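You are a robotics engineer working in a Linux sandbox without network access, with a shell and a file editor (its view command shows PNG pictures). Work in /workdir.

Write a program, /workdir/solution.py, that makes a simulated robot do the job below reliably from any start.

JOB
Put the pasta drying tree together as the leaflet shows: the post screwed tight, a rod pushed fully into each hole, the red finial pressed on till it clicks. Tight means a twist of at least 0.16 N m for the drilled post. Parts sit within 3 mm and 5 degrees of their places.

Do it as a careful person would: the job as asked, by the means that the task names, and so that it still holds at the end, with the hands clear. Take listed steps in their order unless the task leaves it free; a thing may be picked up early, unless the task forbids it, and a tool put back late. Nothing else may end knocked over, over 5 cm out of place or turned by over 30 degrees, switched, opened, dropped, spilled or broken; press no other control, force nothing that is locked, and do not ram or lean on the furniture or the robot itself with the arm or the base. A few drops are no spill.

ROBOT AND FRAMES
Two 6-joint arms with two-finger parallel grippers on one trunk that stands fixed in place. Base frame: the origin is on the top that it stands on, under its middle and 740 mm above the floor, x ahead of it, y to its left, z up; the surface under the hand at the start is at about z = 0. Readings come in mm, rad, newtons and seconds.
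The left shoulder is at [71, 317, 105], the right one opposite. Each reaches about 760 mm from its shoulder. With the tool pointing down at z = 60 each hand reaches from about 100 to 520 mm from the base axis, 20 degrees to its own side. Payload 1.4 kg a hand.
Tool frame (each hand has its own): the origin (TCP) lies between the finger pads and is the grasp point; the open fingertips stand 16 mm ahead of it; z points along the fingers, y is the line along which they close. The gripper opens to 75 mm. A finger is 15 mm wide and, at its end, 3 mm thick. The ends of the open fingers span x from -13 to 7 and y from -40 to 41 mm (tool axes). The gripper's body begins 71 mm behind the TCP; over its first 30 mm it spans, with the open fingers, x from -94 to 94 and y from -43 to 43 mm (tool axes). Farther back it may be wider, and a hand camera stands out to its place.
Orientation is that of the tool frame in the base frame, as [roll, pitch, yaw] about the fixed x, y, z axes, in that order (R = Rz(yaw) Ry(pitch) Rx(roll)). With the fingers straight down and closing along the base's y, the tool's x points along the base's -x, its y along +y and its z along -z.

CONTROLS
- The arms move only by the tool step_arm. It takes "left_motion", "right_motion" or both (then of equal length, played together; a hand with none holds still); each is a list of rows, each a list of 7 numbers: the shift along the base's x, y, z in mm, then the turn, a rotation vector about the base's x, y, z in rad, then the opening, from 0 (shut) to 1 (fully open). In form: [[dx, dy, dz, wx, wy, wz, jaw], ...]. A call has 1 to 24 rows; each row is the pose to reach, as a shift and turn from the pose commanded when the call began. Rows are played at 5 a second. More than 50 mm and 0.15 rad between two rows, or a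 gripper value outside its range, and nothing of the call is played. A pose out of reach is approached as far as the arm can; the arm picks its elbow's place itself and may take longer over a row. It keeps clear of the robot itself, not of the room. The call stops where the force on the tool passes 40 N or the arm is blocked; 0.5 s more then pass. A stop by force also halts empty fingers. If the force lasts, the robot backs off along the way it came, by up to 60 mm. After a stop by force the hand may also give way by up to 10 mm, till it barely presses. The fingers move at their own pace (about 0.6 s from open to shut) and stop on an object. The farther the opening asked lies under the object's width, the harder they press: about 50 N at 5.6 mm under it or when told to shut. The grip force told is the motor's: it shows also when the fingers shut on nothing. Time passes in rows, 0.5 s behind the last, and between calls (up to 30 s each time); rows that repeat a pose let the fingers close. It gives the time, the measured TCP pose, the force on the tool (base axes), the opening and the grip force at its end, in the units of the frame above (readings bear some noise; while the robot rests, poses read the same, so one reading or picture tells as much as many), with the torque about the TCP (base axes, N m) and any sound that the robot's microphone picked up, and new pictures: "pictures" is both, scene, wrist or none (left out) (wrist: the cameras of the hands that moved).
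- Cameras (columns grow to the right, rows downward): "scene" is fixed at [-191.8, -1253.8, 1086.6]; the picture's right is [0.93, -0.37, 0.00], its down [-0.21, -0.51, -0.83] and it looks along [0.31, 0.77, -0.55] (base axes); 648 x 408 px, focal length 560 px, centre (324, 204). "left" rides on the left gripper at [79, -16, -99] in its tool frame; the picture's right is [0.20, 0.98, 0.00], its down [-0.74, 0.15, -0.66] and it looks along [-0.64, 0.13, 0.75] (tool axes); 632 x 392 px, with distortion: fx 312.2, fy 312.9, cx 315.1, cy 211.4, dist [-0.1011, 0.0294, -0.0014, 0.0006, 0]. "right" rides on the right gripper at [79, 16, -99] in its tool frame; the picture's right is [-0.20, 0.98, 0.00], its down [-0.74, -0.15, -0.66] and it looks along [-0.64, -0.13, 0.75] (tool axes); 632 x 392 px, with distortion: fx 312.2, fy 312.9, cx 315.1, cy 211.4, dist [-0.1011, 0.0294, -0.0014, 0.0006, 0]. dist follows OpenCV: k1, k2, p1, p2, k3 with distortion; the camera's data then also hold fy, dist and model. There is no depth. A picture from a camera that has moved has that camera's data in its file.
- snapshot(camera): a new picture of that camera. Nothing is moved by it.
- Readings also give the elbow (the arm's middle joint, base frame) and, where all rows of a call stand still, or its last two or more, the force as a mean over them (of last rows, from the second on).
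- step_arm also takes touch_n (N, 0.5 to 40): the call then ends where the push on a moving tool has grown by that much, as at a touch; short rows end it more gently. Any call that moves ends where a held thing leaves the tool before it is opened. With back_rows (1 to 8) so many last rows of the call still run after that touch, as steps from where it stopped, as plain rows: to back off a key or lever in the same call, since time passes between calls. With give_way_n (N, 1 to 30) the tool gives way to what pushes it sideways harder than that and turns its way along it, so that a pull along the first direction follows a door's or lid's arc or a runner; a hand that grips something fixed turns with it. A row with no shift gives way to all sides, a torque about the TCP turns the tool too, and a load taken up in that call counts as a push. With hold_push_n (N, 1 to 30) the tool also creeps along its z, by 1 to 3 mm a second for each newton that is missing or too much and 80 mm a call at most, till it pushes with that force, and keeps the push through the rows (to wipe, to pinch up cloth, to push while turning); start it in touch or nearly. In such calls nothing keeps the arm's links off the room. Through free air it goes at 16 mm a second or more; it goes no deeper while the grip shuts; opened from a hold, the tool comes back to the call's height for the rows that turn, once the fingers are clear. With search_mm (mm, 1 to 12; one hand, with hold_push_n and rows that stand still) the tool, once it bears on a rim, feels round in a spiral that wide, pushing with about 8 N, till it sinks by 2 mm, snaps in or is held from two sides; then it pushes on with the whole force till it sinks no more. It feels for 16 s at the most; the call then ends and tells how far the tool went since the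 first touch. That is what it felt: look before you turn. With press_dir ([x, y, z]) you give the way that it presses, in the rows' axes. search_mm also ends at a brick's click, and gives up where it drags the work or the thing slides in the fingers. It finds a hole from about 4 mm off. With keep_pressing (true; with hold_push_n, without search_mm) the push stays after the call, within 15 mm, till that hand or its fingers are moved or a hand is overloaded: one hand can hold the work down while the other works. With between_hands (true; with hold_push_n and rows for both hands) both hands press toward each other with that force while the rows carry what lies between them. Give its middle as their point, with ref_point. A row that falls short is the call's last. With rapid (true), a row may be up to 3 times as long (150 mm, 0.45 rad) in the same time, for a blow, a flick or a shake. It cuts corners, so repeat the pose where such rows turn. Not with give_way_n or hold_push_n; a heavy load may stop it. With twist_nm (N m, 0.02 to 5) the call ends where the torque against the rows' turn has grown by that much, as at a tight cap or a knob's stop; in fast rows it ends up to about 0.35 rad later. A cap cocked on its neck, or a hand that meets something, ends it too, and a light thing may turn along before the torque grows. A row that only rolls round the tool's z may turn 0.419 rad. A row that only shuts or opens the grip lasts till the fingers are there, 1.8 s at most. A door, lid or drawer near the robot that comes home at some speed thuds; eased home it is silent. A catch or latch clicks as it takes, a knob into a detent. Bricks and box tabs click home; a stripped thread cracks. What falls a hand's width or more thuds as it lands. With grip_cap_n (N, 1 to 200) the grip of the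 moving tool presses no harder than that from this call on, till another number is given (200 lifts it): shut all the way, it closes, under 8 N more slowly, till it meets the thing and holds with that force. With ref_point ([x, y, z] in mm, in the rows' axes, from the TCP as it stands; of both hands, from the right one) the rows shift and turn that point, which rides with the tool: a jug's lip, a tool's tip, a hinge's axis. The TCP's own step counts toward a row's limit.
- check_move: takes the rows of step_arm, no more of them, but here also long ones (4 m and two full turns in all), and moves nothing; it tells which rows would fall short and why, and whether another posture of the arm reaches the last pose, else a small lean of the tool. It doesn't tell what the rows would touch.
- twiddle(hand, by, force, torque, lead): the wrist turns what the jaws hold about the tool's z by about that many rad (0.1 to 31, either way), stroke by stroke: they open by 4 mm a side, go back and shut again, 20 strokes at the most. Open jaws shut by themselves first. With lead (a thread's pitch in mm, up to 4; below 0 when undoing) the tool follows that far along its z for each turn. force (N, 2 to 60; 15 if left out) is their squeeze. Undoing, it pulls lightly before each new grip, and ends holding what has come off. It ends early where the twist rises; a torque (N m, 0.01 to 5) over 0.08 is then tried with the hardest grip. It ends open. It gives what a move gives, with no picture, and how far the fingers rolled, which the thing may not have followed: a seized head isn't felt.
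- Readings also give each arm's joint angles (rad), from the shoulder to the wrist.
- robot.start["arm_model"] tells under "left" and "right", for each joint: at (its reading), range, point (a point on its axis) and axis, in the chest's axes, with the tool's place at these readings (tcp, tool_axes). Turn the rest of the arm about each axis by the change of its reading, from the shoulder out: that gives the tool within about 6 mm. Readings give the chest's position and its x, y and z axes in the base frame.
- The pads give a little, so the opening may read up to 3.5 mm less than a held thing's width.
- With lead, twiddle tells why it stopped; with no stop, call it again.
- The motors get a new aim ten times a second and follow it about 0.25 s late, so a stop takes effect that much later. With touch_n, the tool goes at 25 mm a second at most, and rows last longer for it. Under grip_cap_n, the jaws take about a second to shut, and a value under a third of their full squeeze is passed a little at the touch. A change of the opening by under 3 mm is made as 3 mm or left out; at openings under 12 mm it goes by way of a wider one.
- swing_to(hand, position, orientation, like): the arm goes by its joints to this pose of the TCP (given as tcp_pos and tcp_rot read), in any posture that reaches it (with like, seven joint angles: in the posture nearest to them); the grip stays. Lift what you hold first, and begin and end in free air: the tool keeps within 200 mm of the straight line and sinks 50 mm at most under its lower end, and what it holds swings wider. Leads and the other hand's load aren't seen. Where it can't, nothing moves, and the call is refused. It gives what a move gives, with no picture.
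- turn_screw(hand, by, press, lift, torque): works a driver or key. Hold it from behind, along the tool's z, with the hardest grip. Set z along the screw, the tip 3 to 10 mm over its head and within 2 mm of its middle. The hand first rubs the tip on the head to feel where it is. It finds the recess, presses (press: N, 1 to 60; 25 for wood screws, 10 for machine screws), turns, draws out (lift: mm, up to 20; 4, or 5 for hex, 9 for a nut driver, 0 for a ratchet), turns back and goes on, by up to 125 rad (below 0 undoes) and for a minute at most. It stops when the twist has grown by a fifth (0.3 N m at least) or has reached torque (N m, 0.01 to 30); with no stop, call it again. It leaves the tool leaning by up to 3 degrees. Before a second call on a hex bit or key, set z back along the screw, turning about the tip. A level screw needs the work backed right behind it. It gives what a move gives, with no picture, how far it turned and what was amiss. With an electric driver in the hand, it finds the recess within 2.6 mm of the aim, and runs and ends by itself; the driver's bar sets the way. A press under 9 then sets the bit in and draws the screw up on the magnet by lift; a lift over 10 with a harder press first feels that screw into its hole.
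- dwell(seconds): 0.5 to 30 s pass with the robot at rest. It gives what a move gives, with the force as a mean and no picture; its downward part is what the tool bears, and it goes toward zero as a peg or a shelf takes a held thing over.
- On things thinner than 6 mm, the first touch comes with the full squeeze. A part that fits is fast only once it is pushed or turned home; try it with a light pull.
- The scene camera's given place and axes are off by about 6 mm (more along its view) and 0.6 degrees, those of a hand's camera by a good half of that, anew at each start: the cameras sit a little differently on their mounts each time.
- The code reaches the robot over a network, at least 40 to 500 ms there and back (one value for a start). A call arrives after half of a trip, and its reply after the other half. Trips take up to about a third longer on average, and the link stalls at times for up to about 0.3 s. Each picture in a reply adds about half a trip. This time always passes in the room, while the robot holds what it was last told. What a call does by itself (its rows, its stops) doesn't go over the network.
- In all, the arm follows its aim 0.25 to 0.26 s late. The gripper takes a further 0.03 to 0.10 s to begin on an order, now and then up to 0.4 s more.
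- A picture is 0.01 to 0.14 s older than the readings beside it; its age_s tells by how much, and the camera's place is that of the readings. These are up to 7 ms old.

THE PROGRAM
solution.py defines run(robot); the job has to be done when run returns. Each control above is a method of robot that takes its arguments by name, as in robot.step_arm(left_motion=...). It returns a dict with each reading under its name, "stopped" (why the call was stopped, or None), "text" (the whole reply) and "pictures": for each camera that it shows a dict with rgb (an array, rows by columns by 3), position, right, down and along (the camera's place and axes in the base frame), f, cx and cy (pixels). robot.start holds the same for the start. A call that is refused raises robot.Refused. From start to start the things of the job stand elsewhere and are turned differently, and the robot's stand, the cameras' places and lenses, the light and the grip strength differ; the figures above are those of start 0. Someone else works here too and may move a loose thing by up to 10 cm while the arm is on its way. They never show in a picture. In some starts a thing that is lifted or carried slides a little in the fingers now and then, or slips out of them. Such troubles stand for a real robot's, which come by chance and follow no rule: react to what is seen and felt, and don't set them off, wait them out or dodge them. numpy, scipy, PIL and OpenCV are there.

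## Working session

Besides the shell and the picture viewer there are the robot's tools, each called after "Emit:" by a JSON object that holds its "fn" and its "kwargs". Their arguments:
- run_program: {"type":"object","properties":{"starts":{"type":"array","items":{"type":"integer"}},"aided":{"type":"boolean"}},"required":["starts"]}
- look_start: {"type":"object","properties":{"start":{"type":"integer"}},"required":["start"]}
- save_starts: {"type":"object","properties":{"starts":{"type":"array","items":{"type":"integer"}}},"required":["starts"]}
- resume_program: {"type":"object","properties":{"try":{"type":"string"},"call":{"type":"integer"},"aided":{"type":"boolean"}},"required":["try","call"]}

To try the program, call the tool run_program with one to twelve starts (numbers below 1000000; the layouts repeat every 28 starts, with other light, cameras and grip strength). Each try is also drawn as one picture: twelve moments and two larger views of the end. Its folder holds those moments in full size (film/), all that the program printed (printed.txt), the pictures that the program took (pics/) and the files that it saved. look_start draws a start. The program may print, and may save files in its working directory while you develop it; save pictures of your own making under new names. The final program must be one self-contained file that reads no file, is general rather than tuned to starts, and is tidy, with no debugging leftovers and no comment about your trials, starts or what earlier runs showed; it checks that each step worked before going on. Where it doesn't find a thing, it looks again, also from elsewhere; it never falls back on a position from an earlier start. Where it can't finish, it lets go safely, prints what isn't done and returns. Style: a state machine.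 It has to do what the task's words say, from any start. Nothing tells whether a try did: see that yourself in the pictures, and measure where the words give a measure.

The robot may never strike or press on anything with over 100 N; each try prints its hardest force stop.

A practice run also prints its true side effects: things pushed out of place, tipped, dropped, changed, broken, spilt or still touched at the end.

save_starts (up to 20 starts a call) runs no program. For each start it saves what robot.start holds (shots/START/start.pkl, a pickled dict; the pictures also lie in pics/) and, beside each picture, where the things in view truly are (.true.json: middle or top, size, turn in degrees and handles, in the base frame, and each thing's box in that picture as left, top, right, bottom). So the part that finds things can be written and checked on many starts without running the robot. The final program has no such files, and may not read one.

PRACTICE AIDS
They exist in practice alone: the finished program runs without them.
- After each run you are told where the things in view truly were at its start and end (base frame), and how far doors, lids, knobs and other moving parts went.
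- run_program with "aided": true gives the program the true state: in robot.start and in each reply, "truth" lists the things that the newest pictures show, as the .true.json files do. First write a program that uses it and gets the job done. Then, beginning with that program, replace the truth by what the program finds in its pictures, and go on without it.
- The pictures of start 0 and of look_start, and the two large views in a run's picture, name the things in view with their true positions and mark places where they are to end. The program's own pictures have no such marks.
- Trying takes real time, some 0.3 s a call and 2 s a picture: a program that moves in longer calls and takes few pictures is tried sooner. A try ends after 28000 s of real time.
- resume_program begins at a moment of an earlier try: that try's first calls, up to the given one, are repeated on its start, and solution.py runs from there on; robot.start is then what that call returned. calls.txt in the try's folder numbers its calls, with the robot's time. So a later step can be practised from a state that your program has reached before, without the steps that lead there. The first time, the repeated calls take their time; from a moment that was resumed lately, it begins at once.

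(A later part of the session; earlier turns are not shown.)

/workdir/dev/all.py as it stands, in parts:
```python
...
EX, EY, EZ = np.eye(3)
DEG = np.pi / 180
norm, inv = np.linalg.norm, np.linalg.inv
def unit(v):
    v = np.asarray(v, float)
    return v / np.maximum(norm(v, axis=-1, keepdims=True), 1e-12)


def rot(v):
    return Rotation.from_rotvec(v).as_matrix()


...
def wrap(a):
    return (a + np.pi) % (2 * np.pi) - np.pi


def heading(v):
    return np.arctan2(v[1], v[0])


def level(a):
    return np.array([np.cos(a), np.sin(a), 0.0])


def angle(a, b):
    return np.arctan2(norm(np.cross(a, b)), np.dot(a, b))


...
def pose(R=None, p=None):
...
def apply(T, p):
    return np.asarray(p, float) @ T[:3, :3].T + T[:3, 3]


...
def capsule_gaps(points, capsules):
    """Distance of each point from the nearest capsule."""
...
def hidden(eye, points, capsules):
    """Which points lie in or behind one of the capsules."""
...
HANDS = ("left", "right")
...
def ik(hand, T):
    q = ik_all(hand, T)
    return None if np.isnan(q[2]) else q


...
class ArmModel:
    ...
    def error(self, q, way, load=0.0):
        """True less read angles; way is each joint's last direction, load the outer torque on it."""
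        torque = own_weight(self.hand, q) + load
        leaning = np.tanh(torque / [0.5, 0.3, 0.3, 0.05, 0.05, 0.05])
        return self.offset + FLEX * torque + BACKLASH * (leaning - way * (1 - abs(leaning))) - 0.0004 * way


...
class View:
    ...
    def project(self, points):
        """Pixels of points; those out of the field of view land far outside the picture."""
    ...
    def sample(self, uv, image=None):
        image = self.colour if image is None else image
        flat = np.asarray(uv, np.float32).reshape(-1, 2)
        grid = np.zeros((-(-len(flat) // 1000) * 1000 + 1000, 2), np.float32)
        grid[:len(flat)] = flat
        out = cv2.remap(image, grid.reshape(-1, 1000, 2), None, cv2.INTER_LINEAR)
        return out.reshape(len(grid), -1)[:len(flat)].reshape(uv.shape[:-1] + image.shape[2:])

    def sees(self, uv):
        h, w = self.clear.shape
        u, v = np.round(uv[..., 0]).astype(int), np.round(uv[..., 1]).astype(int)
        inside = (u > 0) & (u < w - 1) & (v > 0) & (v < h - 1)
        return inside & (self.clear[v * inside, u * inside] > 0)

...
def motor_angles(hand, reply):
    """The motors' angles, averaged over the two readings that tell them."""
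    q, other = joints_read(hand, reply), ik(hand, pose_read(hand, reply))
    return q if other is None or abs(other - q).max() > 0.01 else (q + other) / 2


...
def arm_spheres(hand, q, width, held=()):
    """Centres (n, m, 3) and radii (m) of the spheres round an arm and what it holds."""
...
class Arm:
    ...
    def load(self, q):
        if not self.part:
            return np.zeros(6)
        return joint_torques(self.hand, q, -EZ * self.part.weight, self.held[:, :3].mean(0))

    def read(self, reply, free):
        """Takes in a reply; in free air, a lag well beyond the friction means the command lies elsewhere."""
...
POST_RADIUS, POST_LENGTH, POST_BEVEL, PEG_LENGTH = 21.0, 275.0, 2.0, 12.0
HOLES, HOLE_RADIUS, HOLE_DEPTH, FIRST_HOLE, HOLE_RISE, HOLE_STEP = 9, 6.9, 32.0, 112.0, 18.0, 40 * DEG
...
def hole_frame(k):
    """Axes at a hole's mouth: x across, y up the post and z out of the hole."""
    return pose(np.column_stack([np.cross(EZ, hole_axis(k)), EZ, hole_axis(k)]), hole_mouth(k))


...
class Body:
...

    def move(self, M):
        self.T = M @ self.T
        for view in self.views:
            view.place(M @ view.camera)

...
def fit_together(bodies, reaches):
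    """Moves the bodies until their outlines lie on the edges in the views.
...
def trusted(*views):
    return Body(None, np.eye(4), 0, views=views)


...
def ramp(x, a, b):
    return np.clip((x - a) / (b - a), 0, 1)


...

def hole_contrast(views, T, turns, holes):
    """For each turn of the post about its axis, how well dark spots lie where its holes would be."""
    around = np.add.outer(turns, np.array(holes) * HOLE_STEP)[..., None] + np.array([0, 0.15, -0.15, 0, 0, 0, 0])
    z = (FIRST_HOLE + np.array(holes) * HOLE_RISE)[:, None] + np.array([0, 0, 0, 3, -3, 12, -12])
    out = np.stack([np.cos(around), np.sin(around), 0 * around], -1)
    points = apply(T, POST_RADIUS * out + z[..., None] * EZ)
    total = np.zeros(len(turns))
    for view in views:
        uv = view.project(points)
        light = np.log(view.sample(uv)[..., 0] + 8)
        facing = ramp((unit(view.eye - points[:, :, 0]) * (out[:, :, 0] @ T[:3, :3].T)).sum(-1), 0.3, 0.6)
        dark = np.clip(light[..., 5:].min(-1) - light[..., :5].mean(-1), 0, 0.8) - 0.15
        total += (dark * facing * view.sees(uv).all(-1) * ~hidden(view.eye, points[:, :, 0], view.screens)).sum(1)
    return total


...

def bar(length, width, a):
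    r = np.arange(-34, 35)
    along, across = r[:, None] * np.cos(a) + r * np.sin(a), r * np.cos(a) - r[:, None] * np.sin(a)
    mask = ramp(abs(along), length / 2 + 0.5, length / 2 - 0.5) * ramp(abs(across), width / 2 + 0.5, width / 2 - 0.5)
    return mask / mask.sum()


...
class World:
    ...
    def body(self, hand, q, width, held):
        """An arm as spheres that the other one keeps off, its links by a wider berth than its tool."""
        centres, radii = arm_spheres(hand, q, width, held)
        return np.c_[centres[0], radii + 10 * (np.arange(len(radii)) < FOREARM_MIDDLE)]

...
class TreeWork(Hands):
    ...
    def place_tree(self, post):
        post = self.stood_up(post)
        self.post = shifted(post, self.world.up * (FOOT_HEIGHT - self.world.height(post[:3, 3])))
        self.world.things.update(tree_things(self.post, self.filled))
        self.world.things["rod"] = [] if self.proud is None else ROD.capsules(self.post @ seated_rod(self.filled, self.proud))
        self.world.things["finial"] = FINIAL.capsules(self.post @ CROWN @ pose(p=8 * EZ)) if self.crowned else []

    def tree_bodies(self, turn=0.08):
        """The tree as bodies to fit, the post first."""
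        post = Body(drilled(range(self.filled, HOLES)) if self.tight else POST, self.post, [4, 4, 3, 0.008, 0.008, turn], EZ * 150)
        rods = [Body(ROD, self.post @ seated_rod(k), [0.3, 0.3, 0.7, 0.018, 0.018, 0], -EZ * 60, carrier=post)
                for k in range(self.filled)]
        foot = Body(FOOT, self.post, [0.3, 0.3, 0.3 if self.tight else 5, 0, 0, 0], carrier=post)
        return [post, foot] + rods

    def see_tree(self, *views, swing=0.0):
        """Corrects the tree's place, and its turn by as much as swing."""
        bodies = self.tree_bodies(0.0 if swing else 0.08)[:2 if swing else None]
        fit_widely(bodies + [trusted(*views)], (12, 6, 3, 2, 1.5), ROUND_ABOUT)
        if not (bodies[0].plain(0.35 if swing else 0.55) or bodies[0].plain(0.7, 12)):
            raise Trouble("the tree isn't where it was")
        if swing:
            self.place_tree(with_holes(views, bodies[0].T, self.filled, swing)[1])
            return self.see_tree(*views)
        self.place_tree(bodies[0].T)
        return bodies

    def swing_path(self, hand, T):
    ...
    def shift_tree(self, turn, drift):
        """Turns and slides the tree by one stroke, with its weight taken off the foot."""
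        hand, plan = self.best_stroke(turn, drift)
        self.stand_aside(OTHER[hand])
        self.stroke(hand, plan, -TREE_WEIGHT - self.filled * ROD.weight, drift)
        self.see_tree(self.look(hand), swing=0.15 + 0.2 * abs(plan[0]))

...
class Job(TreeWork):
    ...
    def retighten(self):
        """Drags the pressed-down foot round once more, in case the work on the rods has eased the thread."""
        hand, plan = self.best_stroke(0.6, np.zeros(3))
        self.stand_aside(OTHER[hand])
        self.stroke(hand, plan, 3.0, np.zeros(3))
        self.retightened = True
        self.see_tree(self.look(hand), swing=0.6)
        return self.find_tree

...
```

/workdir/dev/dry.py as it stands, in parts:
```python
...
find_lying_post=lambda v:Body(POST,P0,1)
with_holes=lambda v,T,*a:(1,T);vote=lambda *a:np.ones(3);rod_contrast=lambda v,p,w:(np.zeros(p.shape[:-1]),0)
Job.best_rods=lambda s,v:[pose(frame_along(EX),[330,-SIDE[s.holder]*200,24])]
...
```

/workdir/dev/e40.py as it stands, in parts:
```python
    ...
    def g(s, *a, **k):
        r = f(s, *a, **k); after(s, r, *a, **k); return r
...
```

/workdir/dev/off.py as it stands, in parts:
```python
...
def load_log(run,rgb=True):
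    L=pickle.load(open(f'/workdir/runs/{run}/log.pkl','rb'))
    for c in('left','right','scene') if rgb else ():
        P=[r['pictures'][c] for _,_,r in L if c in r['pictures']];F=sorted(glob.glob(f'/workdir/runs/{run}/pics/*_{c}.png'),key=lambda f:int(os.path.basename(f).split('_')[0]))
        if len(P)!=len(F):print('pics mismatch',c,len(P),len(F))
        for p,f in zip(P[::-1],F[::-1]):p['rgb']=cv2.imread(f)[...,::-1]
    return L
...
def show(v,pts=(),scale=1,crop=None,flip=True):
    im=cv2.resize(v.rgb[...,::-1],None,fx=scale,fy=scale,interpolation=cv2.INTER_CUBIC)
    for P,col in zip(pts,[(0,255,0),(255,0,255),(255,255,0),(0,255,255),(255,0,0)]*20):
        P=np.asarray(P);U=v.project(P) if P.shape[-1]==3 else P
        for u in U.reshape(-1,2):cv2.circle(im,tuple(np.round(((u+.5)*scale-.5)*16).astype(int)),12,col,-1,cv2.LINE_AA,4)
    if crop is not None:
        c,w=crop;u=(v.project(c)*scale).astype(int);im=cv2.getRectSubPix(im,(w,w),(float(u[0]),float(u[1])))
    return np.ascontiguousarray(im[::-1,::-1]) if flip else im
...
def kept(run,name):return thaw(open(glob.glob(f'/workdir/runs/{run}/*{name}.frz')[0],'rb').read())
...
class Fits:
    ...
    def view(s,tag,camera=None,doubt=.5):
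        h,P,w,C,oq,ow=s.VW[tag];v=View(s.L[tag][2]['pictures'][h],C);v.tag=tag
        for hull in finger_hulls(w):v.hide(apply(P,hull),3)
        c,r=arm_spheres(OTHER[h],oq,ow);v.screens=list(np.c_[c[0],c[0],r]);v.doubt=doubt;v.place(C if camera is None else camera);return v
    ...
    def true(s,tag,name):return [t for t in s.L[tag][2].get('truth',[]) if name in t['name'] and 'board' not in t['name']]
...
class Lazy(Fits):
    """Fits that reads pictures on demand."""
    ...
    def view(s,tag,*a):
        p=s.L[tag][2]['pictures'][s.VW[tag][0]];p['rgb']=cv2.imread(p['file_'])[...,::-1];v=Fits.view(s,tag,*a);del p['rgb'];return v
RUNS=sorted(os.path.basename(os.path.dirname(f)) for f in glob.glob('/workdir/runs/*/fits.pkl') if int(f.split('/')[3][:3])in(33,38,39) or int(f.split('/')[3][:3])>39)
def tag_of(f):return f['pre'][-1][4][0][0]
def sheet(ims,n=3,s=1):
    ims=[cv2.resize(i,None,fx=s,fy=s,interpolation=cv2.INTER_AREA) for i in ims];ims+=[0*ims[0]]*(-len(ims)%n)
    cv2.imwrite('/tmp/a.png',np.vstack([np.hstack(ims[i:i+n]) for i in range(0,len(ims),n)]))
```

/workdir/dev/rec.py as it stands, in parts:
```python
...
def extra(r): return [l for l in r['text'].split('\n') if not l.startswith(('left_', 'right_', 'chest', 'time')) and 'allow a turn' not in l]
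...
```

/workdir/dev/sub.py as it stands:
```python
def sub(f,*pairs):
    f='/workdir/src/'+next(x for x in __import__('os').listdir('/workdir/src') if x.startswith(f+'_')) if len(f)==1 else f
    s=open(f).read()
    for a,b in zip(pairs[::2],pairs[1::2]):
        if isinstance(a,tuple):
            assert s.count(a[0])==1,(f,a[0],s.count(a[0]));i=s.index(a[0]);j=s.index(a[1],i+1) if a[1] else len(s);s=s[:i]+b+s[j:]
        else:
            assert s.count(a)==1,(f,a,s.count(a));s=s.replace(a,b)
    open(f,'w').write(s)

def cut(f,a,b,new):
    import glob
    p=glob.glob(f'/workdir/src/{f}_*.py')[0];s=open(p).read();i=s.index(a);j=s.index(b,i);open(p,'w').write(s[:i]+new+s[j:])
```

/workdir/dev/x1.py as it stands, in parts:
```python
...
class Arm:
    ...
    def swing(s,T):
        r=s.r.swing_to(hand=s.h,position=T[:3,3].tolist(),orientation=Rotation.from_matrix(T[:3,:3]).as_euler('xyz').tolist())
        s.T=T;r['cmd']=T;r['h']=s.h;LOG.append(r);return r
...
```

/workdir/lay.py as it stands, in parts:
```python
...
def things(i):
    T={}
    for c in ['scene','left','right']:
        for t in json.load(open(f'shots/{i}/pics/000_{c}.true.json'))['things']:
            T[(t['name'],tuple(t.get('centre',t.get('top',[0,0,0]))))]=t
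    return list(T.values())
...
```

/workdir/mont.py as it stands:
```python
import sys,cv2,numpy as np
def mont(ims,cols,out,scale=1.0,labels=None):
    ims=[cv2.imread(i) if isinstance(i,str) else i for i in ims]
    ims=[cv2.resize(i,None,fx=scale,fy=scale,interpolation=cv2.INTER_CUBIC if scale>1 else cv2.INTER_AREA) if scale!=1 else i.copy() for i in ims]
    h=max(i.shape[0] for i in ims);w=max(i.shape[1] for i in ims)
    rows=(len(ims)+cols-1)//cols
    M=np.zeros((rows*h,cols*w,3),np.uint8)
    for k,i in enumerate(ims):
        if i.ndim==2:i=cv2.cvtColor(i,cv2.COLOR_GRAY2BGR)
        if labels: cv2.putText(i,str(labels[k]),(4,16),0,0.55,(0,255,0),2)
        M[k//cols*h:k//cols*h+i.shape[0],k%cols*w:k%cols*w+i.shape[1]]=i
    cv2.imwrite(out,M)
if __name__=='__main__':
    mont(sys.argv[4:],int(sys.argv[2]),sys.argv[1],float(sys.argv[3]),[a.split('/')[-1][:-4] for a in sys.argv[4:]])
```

View /tmp/a.png

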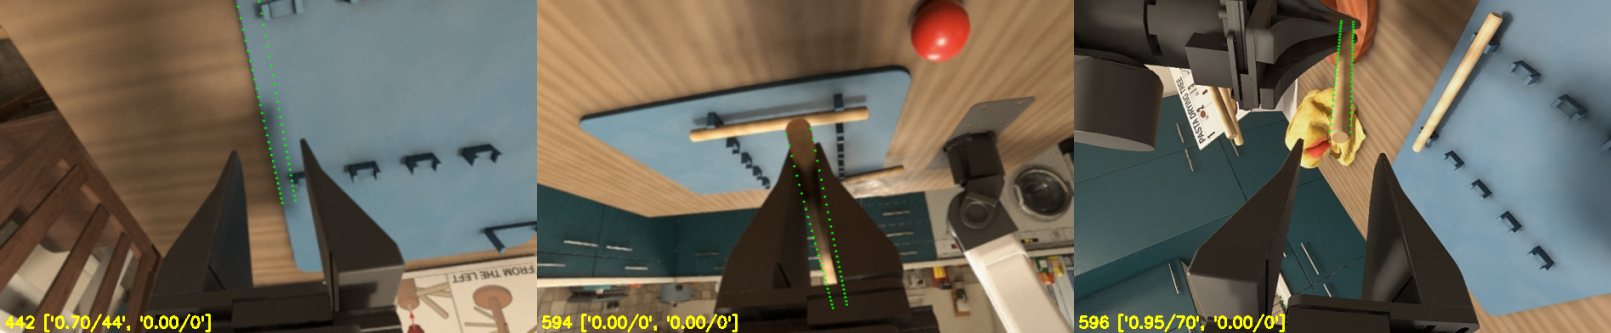

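```bash
cd /workdir && cat > dev/t61.py <<'E'
exec(open('/workdir/dev/off.py').read())
ims=[]
for run in sys.argv[1:]:
    L=load_log(run,False);im=np.full((9*56,1050,3),255,np.uint8)
    for f in glob.glob(f'/workdir/runs/{run}/cp_*'):
        n,s=os.path.basename(f)[3:-4].split('_',1)
        col={'push_rod':(200,200,255),'check_rod':(200,200,255),'turn_tree':(200,255,200),'fetch_rod':(255,220,200),'retighten':(0,200,200),'press_finial':(255,0,255)}.get(s)
        if col:im[:,int(n)]=col
    for k in range(9):im[56*k+28]=200;im[56*k]=0
    for i,(n,a,r) in enumerate(L):
        T=r.get('truth',[]) if n=='snapshot' else []
        p=[t for t in T if 'post' in t['name']]
        if not p or abs(p[0]['centre'][2]-168)>1:continue
        p=p[0]
        for t in T:
            if t['name']=='beech rod' and t['centre'][2]>120:
                k=round((t['centre'][2]-136)/18);d=np.array(t['centre'])-p['centre'];a=(p['yaw']-90+40*k)*DEG
                if abs(d@level(a)-74)<4:
                    cv2.circle(im,(i,int(56*k+28-7*d@level(a+np.pi/2))),2,(255,0,0),-1);cv2.circle(im,(i,int(56*k+28-7*(t['centre'][2]-136-18*k))),1,(0,0,255),-1)
    ims.append(cv2.resize(im,(780,504),interpolation=cv2.INTER_AREA))
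sheet(ims,2)
E
python3 dev/t61.py 033_start12 038_start2 038_start44 038_start45; grep -n "FIRST_HOLE.*=" src/e_vision.py
```

```text
9:HOLES, HOLE_RADIUS, HOLE_DEPTH, FIRST_HOLE, HOLE_RISE, HOLE_STEP = 9, 6.9, 32.0, 112.0, 18.0, 40 * DEG
```

View /tmp/a.png

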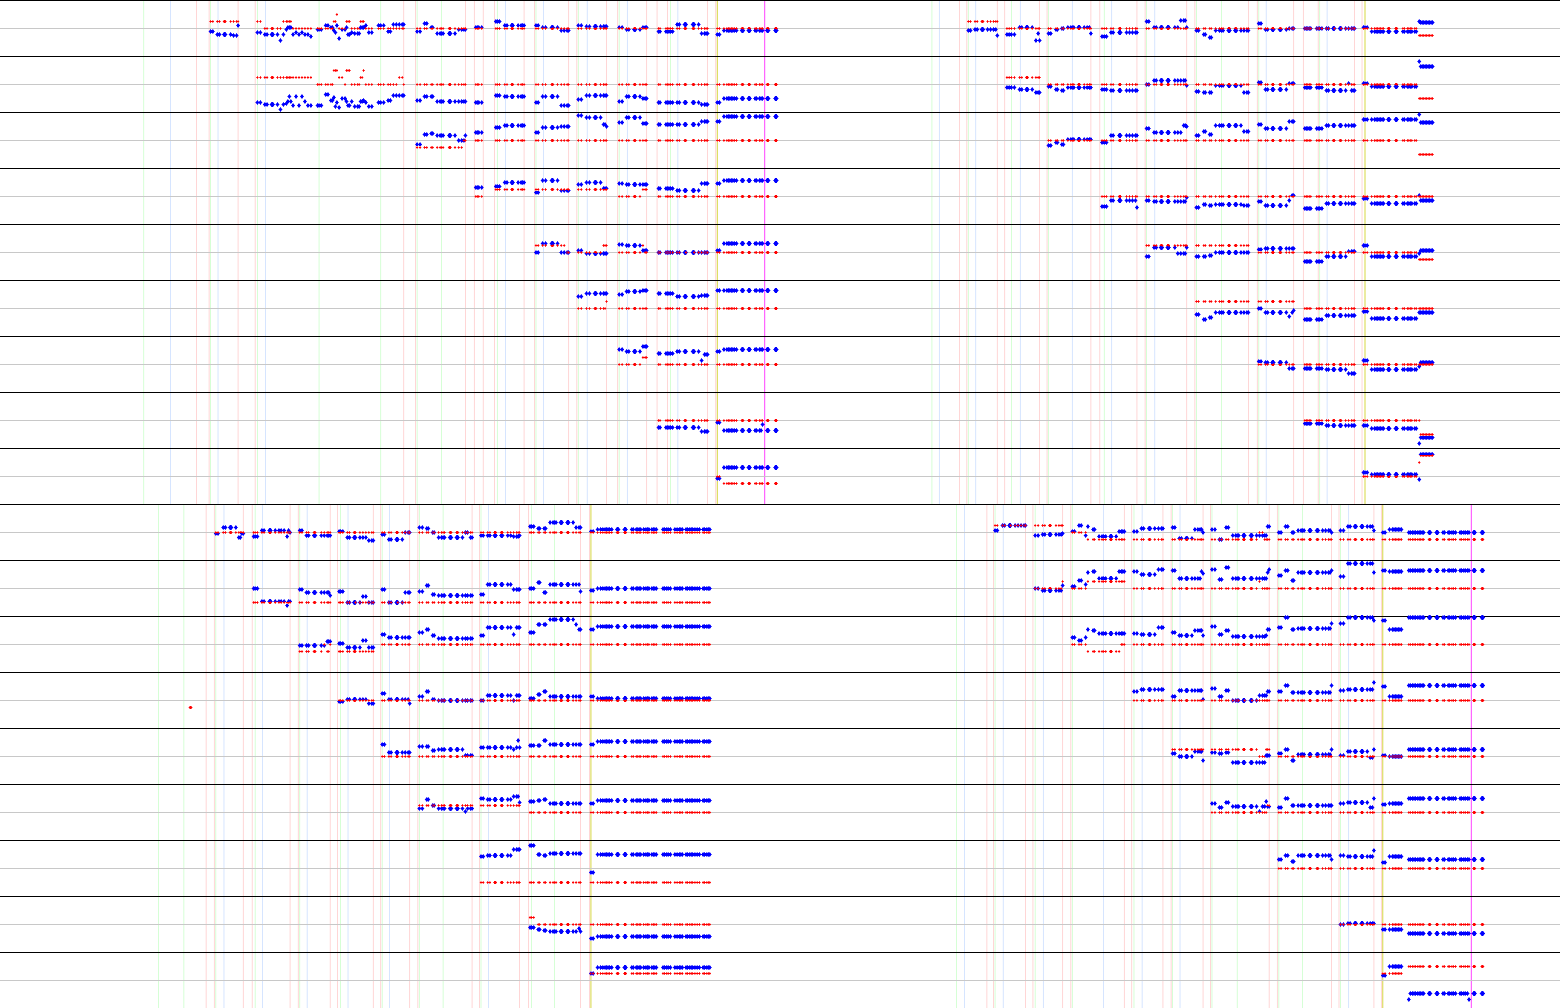

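```bash
cd /workdir && grep -h "push \|plan " runs/038_start44/out.txt | tr -d "'," | sed 's/np.float64//g' | tr -s ' ' | cut -c1-150; grep -A12 "push_rod 80\|push_rod 81" runs/038_start45/out.txt | tr -s ' ' | cut -c1-120 | head -8; python3 - <<'E'
exec(open('/workdir/dev/off.py').read())
L=load_log('038_start45',False)
for i in range(805,872):
    if L[i][0]=='snapshot':
        T=[(t['centre'],t['yaw'],t.get('tilt')) for t in L[i][2]['truth'] if t['centre'][2]>275 and 'rod' in t['name'] or 'post' in t['name']]
        if len(T)>1:print(i,L[i][1]['camera'],*T)
print([(i,extra(L[i][2])) for i in range(800,872) if L[i][0]=='step_arm' and extra(L[i][2])])
E
```

```text
 plan 28.23 [135. 1. 0.3] 3.4 hole 95.61
 push 8:5 11:8 14:13 17:21 17:27 20:33 23:34 H [-1. 1.1 0.3]
 plan 28.31 [153. 1. 0.3] 3.4 hole 97.62
 push 8:4 11:5 14:7 17:13 20:20 23:29 23:33 26:34 H [0.4 3.2 0.6]
 plan 28.72 [168. 1.1 0.2] 3.4 hole 100.26
 push 8:5 11:7 14:13 17:20 17:27 17:33 20:33 H [-0.1 0.9 0.9]
 plan 28.72 [186. 1.1 0.2] 3.4 hole 101.11
 push 8:5 11:8 14:15 17:26 17:33 20:33 H [-4.9 4.4 0.6]
 plan 28.72 [204. 1.1 0.2] 3.4 hole 103.09
 push 8:4 11:8 14:13 17:22 17:30 17:32 H [-5.5 4.6 0.5]
 plan 27.76 [220. 1.1 0. ] 2.88 hole 112.53
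 push 8:4 11:6 14:10 17:16 20:24 20:30 23:32 H [-2.3 2.5 1.5]
 plan 27.95 [238. 1.1 0. ] 3.14 hole 112.79
 push 8:12(6) 8:17 11:25(6) 11:30 14:33 17:33 H [-6.6 4.2 0.8]
 plan 27.51 [256. 1.1 0. ] 3.14 hole 112.77
 push 8:3 11:4 14:7 17:12 20:19 20:25 23:31 26:32 H [-3.4 5.6 2.9]
 plan 28.72 [268. 1.2 0. ] 3.14 hole 108.1
 push 8:5 11:6 14:11 17:19 17:25 20:31 23:34 26:35(4) H [-4. 4. 2.4]
> push_rod 809 t1637 r2778
 rod 811 8 needed 14.0 of 28.72 proud [ 0. -0.5] 0.9 [np.float64(-0.7)]
> check_rod 811 t1640 r2781
 stroke 819 left [ 28.6 264. -44.7 0.6]
> retighten 820 t1654 r2800
> find_tree 826 t1669 r2813
 finial [690.3 411.5 10.3] tilt 102.51 [('nial', [693.0, 400.0, 18.0], 18.0, 101)]
 TROUBLE 838 the left hand missed the finial [('fetch_finial', 2505), ('pick', 1722), ('g', 2756), ('close_on', 1666)]
811 right ([307.0, 88.0, 281.0], 85.0, 153) ([314.0, 161.0, 168.0], 34.0, 0)
814 left ([307.0, 88.0, 281.0], 85.0, 153) ([314.0, 161.0, 168.0], 34.0, 0)
820 left ([283.0, 100.0, 281.0], 64.0, 153) ([315.0, 167.0, 168.0], 13.0, 0)
824 right ([283.0, 100.0, 281.0], 64.0, 153) ([315.0, 167.0, 168.0], 13.0, 0)
826 right ([283.0, 100.0, 281.0], 64.0, 153) ([315.0, 167.0, 168.0], 13.0, 0)
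828 left ([283.0, 100.0, 281.0], 64.0, 153) ([315.0, 167.0, 168.0], 13.0, 0)
830 left ([283.0, 100.0, 281.0], 64.0, 153) ([315.0, 167.0, 168.0], 13.0, 0)
832 left ([283.0, 100.0, 281.0], 64.0, 153) ([315.0, 167.0, 168.0], 13.0, 0)
834 left ([283.0, 100.0, 281.0], 64.0, 153) ([315.0, 167.0, 168.0], 13.0, 0)
836 left ([283.0, 100.0, 281.0], 64.0, 153) ([315.0, 167.0, 168.0], 13.0, 0)
846 right ([215.0, 115.0, 282.0], 25.0, 153) ([282.0, 146.0, 168.0], -23.0, 0)
848 right ([215.0, 114.0, 282.0], 25.0, 153) ([282.0, 146.0, 168.0], -23.0, 0)
851 left ([215.0, 114.0, 282.0], 25.0, 153) ([282.0, 146.0, 168.0], -23.0, 0)
853 left ([215.0, 114.0, 282.0], 25.0, 153) ([282.0, 146.0, 168.0], -23.0, 0)
855 left ([215.0, 114.0, 282.0], 25.0, 153) ([282.0, 146.0, 168.0], -23.0, 0)
858 left ([215.0, 114.0, 282.0], 25.0, 153) ([282.0, 146.0, 168.0], -23.0, 0)
860 left ([215.0, 114.0, 282.0], 25.0, 153) ([282.0, 146.0, 168.0], -23.0, 0)
862 left ([215.0, 114.0, 282.0], 25.0, 153) ([282.0, 146.0, 168.0], -23.0, 0)
864 left ([215.0, 114.0, 282.0], 25.0, 153) ([282.0, 146.0, 168.0], -23.0, 0)
866 left ([215.0, 114.0, 282.0], 25.0, 153) ([282.0, 146.0, 168.0], -23.0, 0)
[]
```

```bash
cd /workdir && cat > dev/t62.py <<'E'
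exec(open('/workdir/dev/off.py').read())
run='038_start45';L=load_log(run,False);J=kept(run,'_826_fetch_finial');X=Lazy(run)
print(J.post[:3,3],heading(J.post[:3,0])/DEG,{k:len(v) for k,v in J.world.things.items()})
C={h:J.arms[h].command for h in HANDS}
for i in range(827,847):
    n,A,r=L[i]
    for h in HANDS:
        if h+'_motion' in A:
            G=[]
            for m in np.array(A[h+'_motion']):
                T=pose(rot(m[3:6])@C[h][:3,:3],C[h][:3,3]+m[:3]);q=ik(h,T);q=q+J.arms[h].model.error(q,np.zeros(6),np.zeros(6))
                c,ra=arm_spheres(h,q,m[6]*75);g=capsule_gaps(c,J.world.things['rods'])[0]-ra;G.append((g.min(),g.argmin()))
            C[h]=T;G=np.array(G);print(i,h,len(G),G[G[:,0].argmin()],'end',G[-1],'q',(motor_angles(h,r)*100).round(),'lag',((ik(h,T)-motor_angles(h,r))*1000).round(),r[h+'_force'],'%.1f'%(r['time']-L[i-1][2]['time']))
E
python3 dev/t62.py | tr -s ' '; ls runs/038_start45/film
```

```text
[316.2 171.1 20.5] -127.44735234229768 {'post': 1, 'rods': 9, 'rod': 0, 'finial': 0}
00_0s.png
01_48s.png
02_115s.png
03_187s.png
04_313s.png
05_481s.png
06_665s.png
07_865s.png
08_1066s.png
09_1317s.png
10_1620s.png
11_1913s.pngTraceback (most recent call last):
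  File "/workdir/dev/t62.py", line 13, in <module>
    C[h]=T;G=np.array(G);print(i,h,len(G),G[G[:,0].argmin()],'end',G[-1],'q',(motor_angles(h,r)*100).round(),'lag',((ik(h,T)-motor_angles(h,r))*1000).round(),r[h+'_force'],'%.1f'%(r['time']-L[i-1][2]['time']))
                                                                                                                                                                                              ~~~~~~~~~^^^^^^^^
KeyError: 'time'
```

```bash
cd /workdir && cat > dev/t63.py <<'E'
exec(open('/workdir/dev/off.py').read())
ims=[]
for run in RUNS[:6]:
    X=Lazy(run);out=[]
    for j,f in enumerate(X.F):
        if f['who']=='see_tree' and f['pre'][0][2][5]>.01 and X.F[j-1]['n']==f['n']:
            t=X.true(tag_of(f),'post')
            if not t:continue
            e=wrap(heading(f['T'][0][:3,0])-(t[0]['yaw']-90)*DEG)/DEG;q=np.array(f['q'][2:-1]).reshape(-1,2);n=len(f['pre'][-1][4])
            sh=q[:,1].sum()/max((q[:,1]/np.maximum(q[:,0],1e-3)).sum(),1)
            if n==2 or abs(e)>3:out.append('%d k%d v%d e%.0f r%.2f|'%(f['n'],f['filled'],n,e,sh))
            if abs(e)>8:ims+=[show(X.view(tag),pts,1,flip=False) for tag,pts in f['pics']]
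    print(run[-2:],*out)
sheet(ims[:6],3,.85)
E
python3 dev/t63.py | tr -s ' '
```

```text
12 193 k0 v2 e-0 r0.00| 229 k0 v2 e-0 r0.00| 429 k2 v2 e-2 r0.94| 512 k2 v2 e-1 r0.95| 571 k3 v1 e8 r0.00| 594 k3 v2 e-1 r0.85| 898 k7 v2 e0 r0.96| 911 k8 v1 e-4 r0.88| 974 k9 v1 e14 r0.74| 980 k9 v2 e0 r0.94|
16 205 k0 v2 e3 r0.00| 587 k6 v1 e-7 r0.56| 609 k6 v2 e2 r0.91| 845 k8 v2 e2 r0.92| 867 k8 v2 e1 r0.91| 883 k8 v2 e1 r0.89| 899 k8 v2 e2 r0.93|
19 263 k0 v2 e3 r0.00| 272 k0 v1 e3 r0.00| 390 k2 v1 e4 r1.00| 453 k3 v1 e16 r0.00| 462 k3 v1 e-5 r0.74| 472 k3 v2 e4 r0.83| 481 k3 v1 e4 r1.00| 532 k4 v1 e5 r0.00| 672 k5 v2 e4 r0.82| 683 k6 v1 e3 r1.00| 891 k9 v1 e4 r0.98| 897 k9 v2 e3 r0.92|
t2 204 k0 v2 e-1 r0.00| 371 k3 v1 e20 r0.57| 393 k3 v2 e-1 r0.93| 570 k6 v1 e-9 r0.61| 594 k6 v2 e-1 r0.90| 724 k7 v2 e-1 r0.83| 802 k9 v2 e-2 r0.83| 846 k9 v2 e-1 r0.79|
44 213 k0 v2 e4 r0.00| 233 k0 v1 e4 r0.00| 247 k0 v2 e3 r0.00| 412 k3 v1 e3 r0.79| 574 k6 v1 e-8 r0.39| 582 k6 v1 e3 r0.98| 596 k6 v2 e3 r0.84| 656 k7 v1 e4 r0.96| 724 k8 v1 e9 r0.64| 746 k8 v2 e3 r0.87| 804 k9 v1 e26 r0.40| 811 k9 v2 e3 r0.86| 858 k9 v2 e3 r0.86| 869 k9 v2 e3 r0.82| 879 k9 v2 e3 r0.84| 894 k9 v2 e4 r0.82| 911 k9 v2 e2 r0.91| 925 k9 v2 e3 r0.87| 948 k9 v2 e4 r0.85|
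45 237 k0 v2 e1 r0.00| 402 k3 v1 e14 r0.00| 411 k3 v1 e-12 r0.58| 435 k3 v2 e2 r0.91| 591 k6 v1 e-6 r0.80| 615 k6 v2 e2 r0.77| 680 k7 v1 e12 r0.94| 703 k7 v2 e3 r0.91| 764 k8 v1 e3 r0.97| 826 k9 v2 e-50 r0.56| 848 k9 v2 e3 r0.87| 901 k9 v2 e2 r0.89| 917 k9 v2 e2 r0.83|
```

View /tmp/a.png

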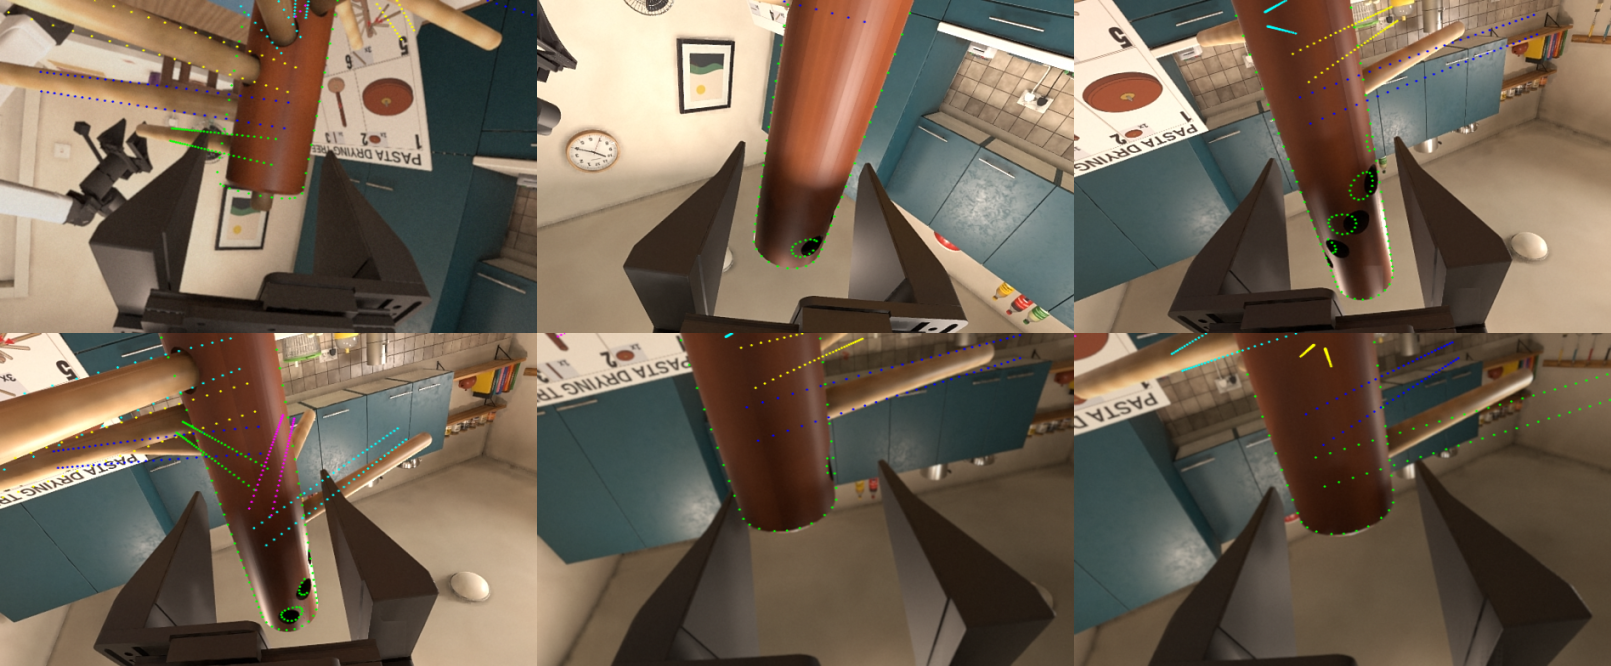

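```bash
cd /workdir && cat > dev/t64.py <<'E'
exec(open('/workdir/dev/off.py').read())
D=[]
for run in RUNS[:6][int(sys.argv[1])::2]:
    X=Lazy(run);J=kept(run,'cp_2??_fetch_rod')
    for j,f in enumerate(X.F):
        if f['who']=='see_tree' and f['pre'][0][2][5]>.01 and X.F[j-1]['n']==f['n']:
            t=X.true(tag_of(f),'post')
            if not t:continue
            err=lambda T:wrap(heading(T[:3,0])-(t[0]['yaw']-90)*DEG)/DEG
            V=[X.view(*v) for v in f['pre'][-1][4]];T0=X.F[j-1]['T'][0];J.filled=f['filled'];R=[];t0=time.time()
            for turn in np.arange(-30,31,6)*DEG if len(V)==1 else (np.arange(-60,61,12)+4-err(T0))*DEG:
                J.place_tree(T0@pose(rot(EZ*turn)));B=J.tree_bodies();fit_together(B+[trusted(*V)],(12,6,3,1.5))
                R.append((turn/DEG,err(B[0].T),[(b.share,b.count) for b in B]))
            D.append((run[-2:],f['n'],f['filled'],len(V),err(T0),err(f['pre'][0][1]),err(f['T'][0]),R,(time.time()-t0)/11))
pickle.dump(D,open('/tmp/D%s.pkl'%sys.argv[1],'wb'))
E
export OMP_NUM_THREADS=1; (timeout 560 python3 dev/t64.py 0 & timeout 560 python3 dev/t64.py 1; wait); cat > dev/t65.py <<'E'
import pickle,numpy as np
np.set_printoptions(precision=0,suppress=True,linewidth=170)
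D=sum((pickle.load(open('/tmp/D%d.pkl'%i,'rb')) for i in(0,1)),[]);print(len(D),np.mean([d[-1] for d in D]))
one=[d for d in D if d[3]==1];two=[d for d in D if d[3]==2];top=lambda x:np.sort(np.abs(x))[::-1][[0,1,2,3,4,5,7,10,15,20,30]]
for i,n in((4,'prior'),(5,'holes'),(6,'old')):print(n,top([d[i] for d in one]))
print('prior signed',np.percentile([d[4] for d in one],[2,10,50,90,98]))
for name,fn in(('s*c',lambda s,c:s*c),('c-.6t',lambda s,c:c-.6*c/max(s,.01)),('c-.45t',lambda s,c:c-.45*c/max(s,.01))):
    for w in(0,.2,.5):
        best=lambda d,w:max(d[7],key=lambda r:sum(fn(*q) for q in r[2])-w*abs(r[1]-d[4]))[1]
        print(name,w,top([best(d,w) for d in one]),top([best(d,0) for d in two])[:4])
E
python3 dev/t65.py
```

```text
128 0.10149930028075521
prior [18.  6.  6.  5.  5.  5.  4.  4.  3.  3.  2.]
holes [29. 20. 19. 18. 17. 17. 15. 14. 12. 10.  7.]
old [26. 20. 16. 14. 14. 12.  9.  8.  4.  4.  3.]
prior signed [-3. -2.  1.  4.  6.]
s*c 0 [32. 31. 30. 28. 28. 23. 19.  6.  4.  3.  2.] [4. 4. 4. 4.]
s*c 0.2 [32.  7.  6.  6.  5.  4.  4.  4.  3.  3.  2.] [4. 4. 4. 4.]
s*c 0.5 [11.  7.  6.  6.  5.  4.  4.  4.  3.  3.  2.] [4. 4. 4. 4.]
c-.6t 0 [32. 31. 28. 28. 25. 23. 19.  4.  4.  3.  2.] [4. 4. 4. 4.]
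c-.6t 0.2 [11.  7.  6.  6.  5.  4.  4.  4.  3.  3.  2.] [4. 4. 4. 4.]
c-.6t 0.5 [6. 6. 5. 4. 4. 4. 4. 3. 3. 3. 2.] [4. 4. 4. 4.]
c-.45t 0 [32. 31. 30. 28. 28. 23. 19.  6.  4.  3.  3.] [4. 4. 4. 4.]
c-.45t 0.2 [32.  7.  6.  6.  5.  4.  4.  4.  3.  3.  2.] [4. 4. 4. 4.]
c-.45t 0.5 [11.  6.  6.  6.  5.  4.  4.  3.  3.  3.  2.] [4. 4. 4. 4.]
```

```bash
cd /workdir && cat > /tmp/e.py <<'E'
exec(open('dev/sub.py').read())
cut('e','def hole_contrast(','def bar(','''def hole_contrast(views, T, holes):
    """How well dark spots lie where the holes of a post at T would be."""
    around = np.array(holes)[:, None] * HOLE_STEP + [0, 0.15, -0.15, 0, 0, 0, 0]
    z = FIRST_HOLE + np.array(holes)[:, None] * HOLE_RISE + [0, 0, 0, 3, -3, 12, -12]
    out = np.stack([np.cos(around), np.sin(around), 0 * around], -1)
    points, total = apply(T, POST_RADIUS * out + z[..., None] * EZ), 0.0
    for view in views:
        uv = view.project(points)
        light = np.log(view.sample(uv)[..., 0] + 8)
        facing = ramp((unit(view.eye - points[:, 0]) * (out[:, 0] @ T[:3, :3].T)).sum(-1), 0.3, 0.6)
        dark = np.clip(light[:, 5:].min(-1) - light[:, :5].mean(-1), 0, 0.8) - 0.15
        total += (dark * facing * view.sees(uv).all(-1) * ~hidden(view.eye, points[:, 0], view.screens)).sum()
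    return total


''')
sub('e','''    def move(self, M):
        self.T = M @ self.T
''','''    def evidence(self):
        """How many more of its edge points agree than would by chance."""
        return self.count * (1 - 0.6 / max(self.share, 0.01))

    def move(self, M):
        self.T = M @ self.T
''')
sub('h','''            self.place_tree(with_holes(views, bodies[0].T, self.filled, swing)[1])
            return self.see_tree(*views)
        self.place_tree(bodies[0].T)
        return bodies
''','''            self.place_tree(self.best_turned(views, bodies[0].T, swing))
            self.see_tree(*views)
        else:
            self.place_tree(bodies[0].T)

    def best_turned(self, views, post, swing):
        """The post's pose that agrees best with the views, of fits that start from turns up to swing."""
        results = []
        for turn in np.linspace(-swing, swing, 2 * int(swing / 0.12) + 1):
            self.place_tree(post @ pose(rot(EZ * turn)))
            bodies = self.tree_bodies()
            fit_together(bodies + [trusted(*views)], (12, 6, 3, 1.5))
            T = bodies[0].T
            score = sum(body.evidence() for body in bodies) - 8 * angle(T[:3, 0], post[:3, 0]) / swing ** 2
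            results.append((score + (self.filled < HOLES and 10 * hole_contrast(views, T, range(self.filled, HOLES))), T))
        return max(results, key=lambda result: result[0])[1]
''','swing=0.15 + 0.2 * abs(plan[0]))','swing=0.5)')
sub('i','swing=0.6)','swing=0.5)')
E
python3 /tmp/e.py; sed -i 's/^with_holes=lambda v,T,\*a:(1,T)/hole_contrast=lambda *a:0/' dev/dry.py; cat > dev/t64.py <<'E'
exec(open('/workdir/dev/off.py').read())
for run in RUNS[:6][int(sys.argv[1])::2]:
    X=Lazy(run);J=kept(run,'cp_2??_fetch_rod');D={1:[],2:[]};tm=0
    for j,f in enumerate(X.F):
        if f['who']=='see_tree' and f['pre'][0][2][5]>.01 and X.F[j-1]['n']==f['n']:
            t=X.true(tag_of(f),'post')
            if not t:continue
            err=lambda T:wrap(heading(T[:3,0])-(t[0]['yaw']-90)*DEG)/DEG
            V=[X.view(*v) for v in f['pre'][-1][4]];J.filled=f['filled'];J.post=X.F[j-1]['pre'][0][1];t0=time.time()
            try:J.see_tree(*V,swing=.5 if len(V)==1 else np.pi);D[len(V)].append(round(err(J.post)))
            except Trouble:D[len(V)].append('T')
            tm=max(tm,time.time()-t0)
    print(run,*D[1],'|',*D[2],'%.0fs'%tm)
E
export OMP_NUM_THREADS=1; (timeout 560 python3 dev/t64.py 0 & timeout 560 python3 dev/t64.py 1; wait)
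```

```text
033_start16 2 2 3 1 2 1 2 1 1 1 | 3 1 2 1 1 2 12s
038_start2 -1 -1 -1 -1 -1 -1 -2 -1 -2 -2 -2 -2 -1 -2 | -1 -1 -1 -1 -2 -2 18s
038_start45 2 1 1 1 1 2 1 2 1 1 1 1 5 1 2 2 3 | 1 2 1 2 2 3 2 3 14s
033_start12 0 0 0 0 -2 -1 -1 0 -1 -1 1 2 1 2 0 1 | 0 -1 -2 -1 -1 0 1 13s
033_start19 3 2 3 3 4 4 5 2 3 3 2 4 | 2 4 4 3 14s
038_start44 3 3 2 2 1 2 2 3 2 3 3 4 2 2 2 6 | 3 3 2 3 3 3 4 3 4 2 3 4 18s
```

```bash
cd /workdir && cat > dev/t66.py <<'E'
exec(open('/workdir/dev/off.py').read())
for run in RUNS[:6]:
    X=Lazy(run);out=[]
    for f in X.F:
        if f['who']=='see_rod':
            tag=tag_of(f);p=X.true(tag,'post');k=f['filled'];t=[t for t in X.true(tag,'rod') if abs(t['centre'][2]-136-18*k)<6]
            if not(p and t) or f['q'][-2][0]<.75:continue
            d=np.array(t[0]['centre'])-p[0]['centre'];a=(p[0]['yaw']-90+40*k)*DEG
            if abs(d@level(a)-74)>3:continue
            true=np.array([d@level(a+np.pi/2),t[0]['centre'][2]-136-18*k]);H=f['T'][0]@hole_frame(k)
            eye=unit(apply(inv(H),X.VW[tag][3][:3,3])[:2]);n=np.array([-eye[1],eye[0]])*np.sign(eye[0])
            seen=74*(f['T'][-2][:3,2]@H[:3,:2]);out.append('%d e%.1f %.1f/%.1f|'%(k,np.arcsin(eye[1]),seen@n,true@n))
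    print(run[-2:],*out)
E
python3 dev/t66.py
```

```text
12 0 e1.2 0.0/-0.1| 1 e1.1 -1.0/-1.8| 2 e0.3 0.1/-1.2| 3 e1.0 0.5/1.1| 3 e0.3 0.7/0.3| 3 e0.2 0.4/0.2| 3 e0.4 1.1/1.5| 3 e0.1 1.6/1.1| 4 e1.0 -0.8/0.5| 5 e1.1 1.5/1.5| 6 e0.2 0.4/0.4| 7 e0.4 -1.3/-0.4| 7 e0.4 -1.1/-0.5| 7 e0.5 -1.6/-0.5| 7 e0.3 -0.9/-0.4| 8 e1.2 0.8/-0.4|
16 0 e1.0 -0.1/-0.4| 1 e1.0 0.9/0.8| 2 e0.9 -1.1/0.2| 3 e1.2 2.1/2.1| 4 e1.1 1.9/2.1| 5 e0.9 2.2/1.7| 6 e0.9 -0.6/2.5| 7 e0.9 -0.4/1.1|
19 0 e0.4 1.2/1.1| 1 e1.1 1.3/2.0| 2 e1.0 1.4/2.5| 3 e0.3 -0.8/0.3| 4 e0.4 -0.5/0.2| 4 e0.4 -0.6/0.0| 4 e0.2 -0.7/-0.5| 4 e0.5 -0.2/1.4| 4 e0.4 0.3/1.0| 5 e0.8 -1.9/-0.8| 6 e0.5 0.2/-0.3| 7 e1.2 -1.2/-0.0| 8 e1.1 1.2/1.1|
t2 0 e1.1 0.2/0.8| 1 e1.3 -0.3/0.8| 1 e1.6 0.6/-0.5| 2 e1.0 -0.3/0.7| 3 e1.2 0.9/1.4| 3 e0.2 0.7/0.3| 4 e1.0 0.7/1.1| 5 e1.2 0.6/1.3| 6 e1.1 -0.5/-0.3| 7 e1.1 -0.1/0.4| 7 e1.4 -0.4/0.5| 7 e1.5 -0.4/0.5| 7 e0.9 0.4/0.4| 8 e0.4 -0.7/-0.2|
44 0 e0.6 -1.1/0.1| 2 e1.1 0.9/-0.3| 3 e1.0 0.3/0.2| 3 e0.3 0.7/0.1| 4 e1.0 -0.5/-1.4| 6 e1.1 -2.3/-2.3| 7 e1.1 2.1/0.9| 7 e0.6 2.7/1.1| 8 e1.0 -0.5/-0.3|
45 0 e0.5 -0.0/0.9| 1 e1.1 1.1/-0.1| 2 e0.3 0.0/0.2| 3 e1.1 1.1/1.1| 4 e1.2 0.4/0.7| 5 e0.5 0.4/0.6| 6 e0.3 -0.4/0.4|
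```

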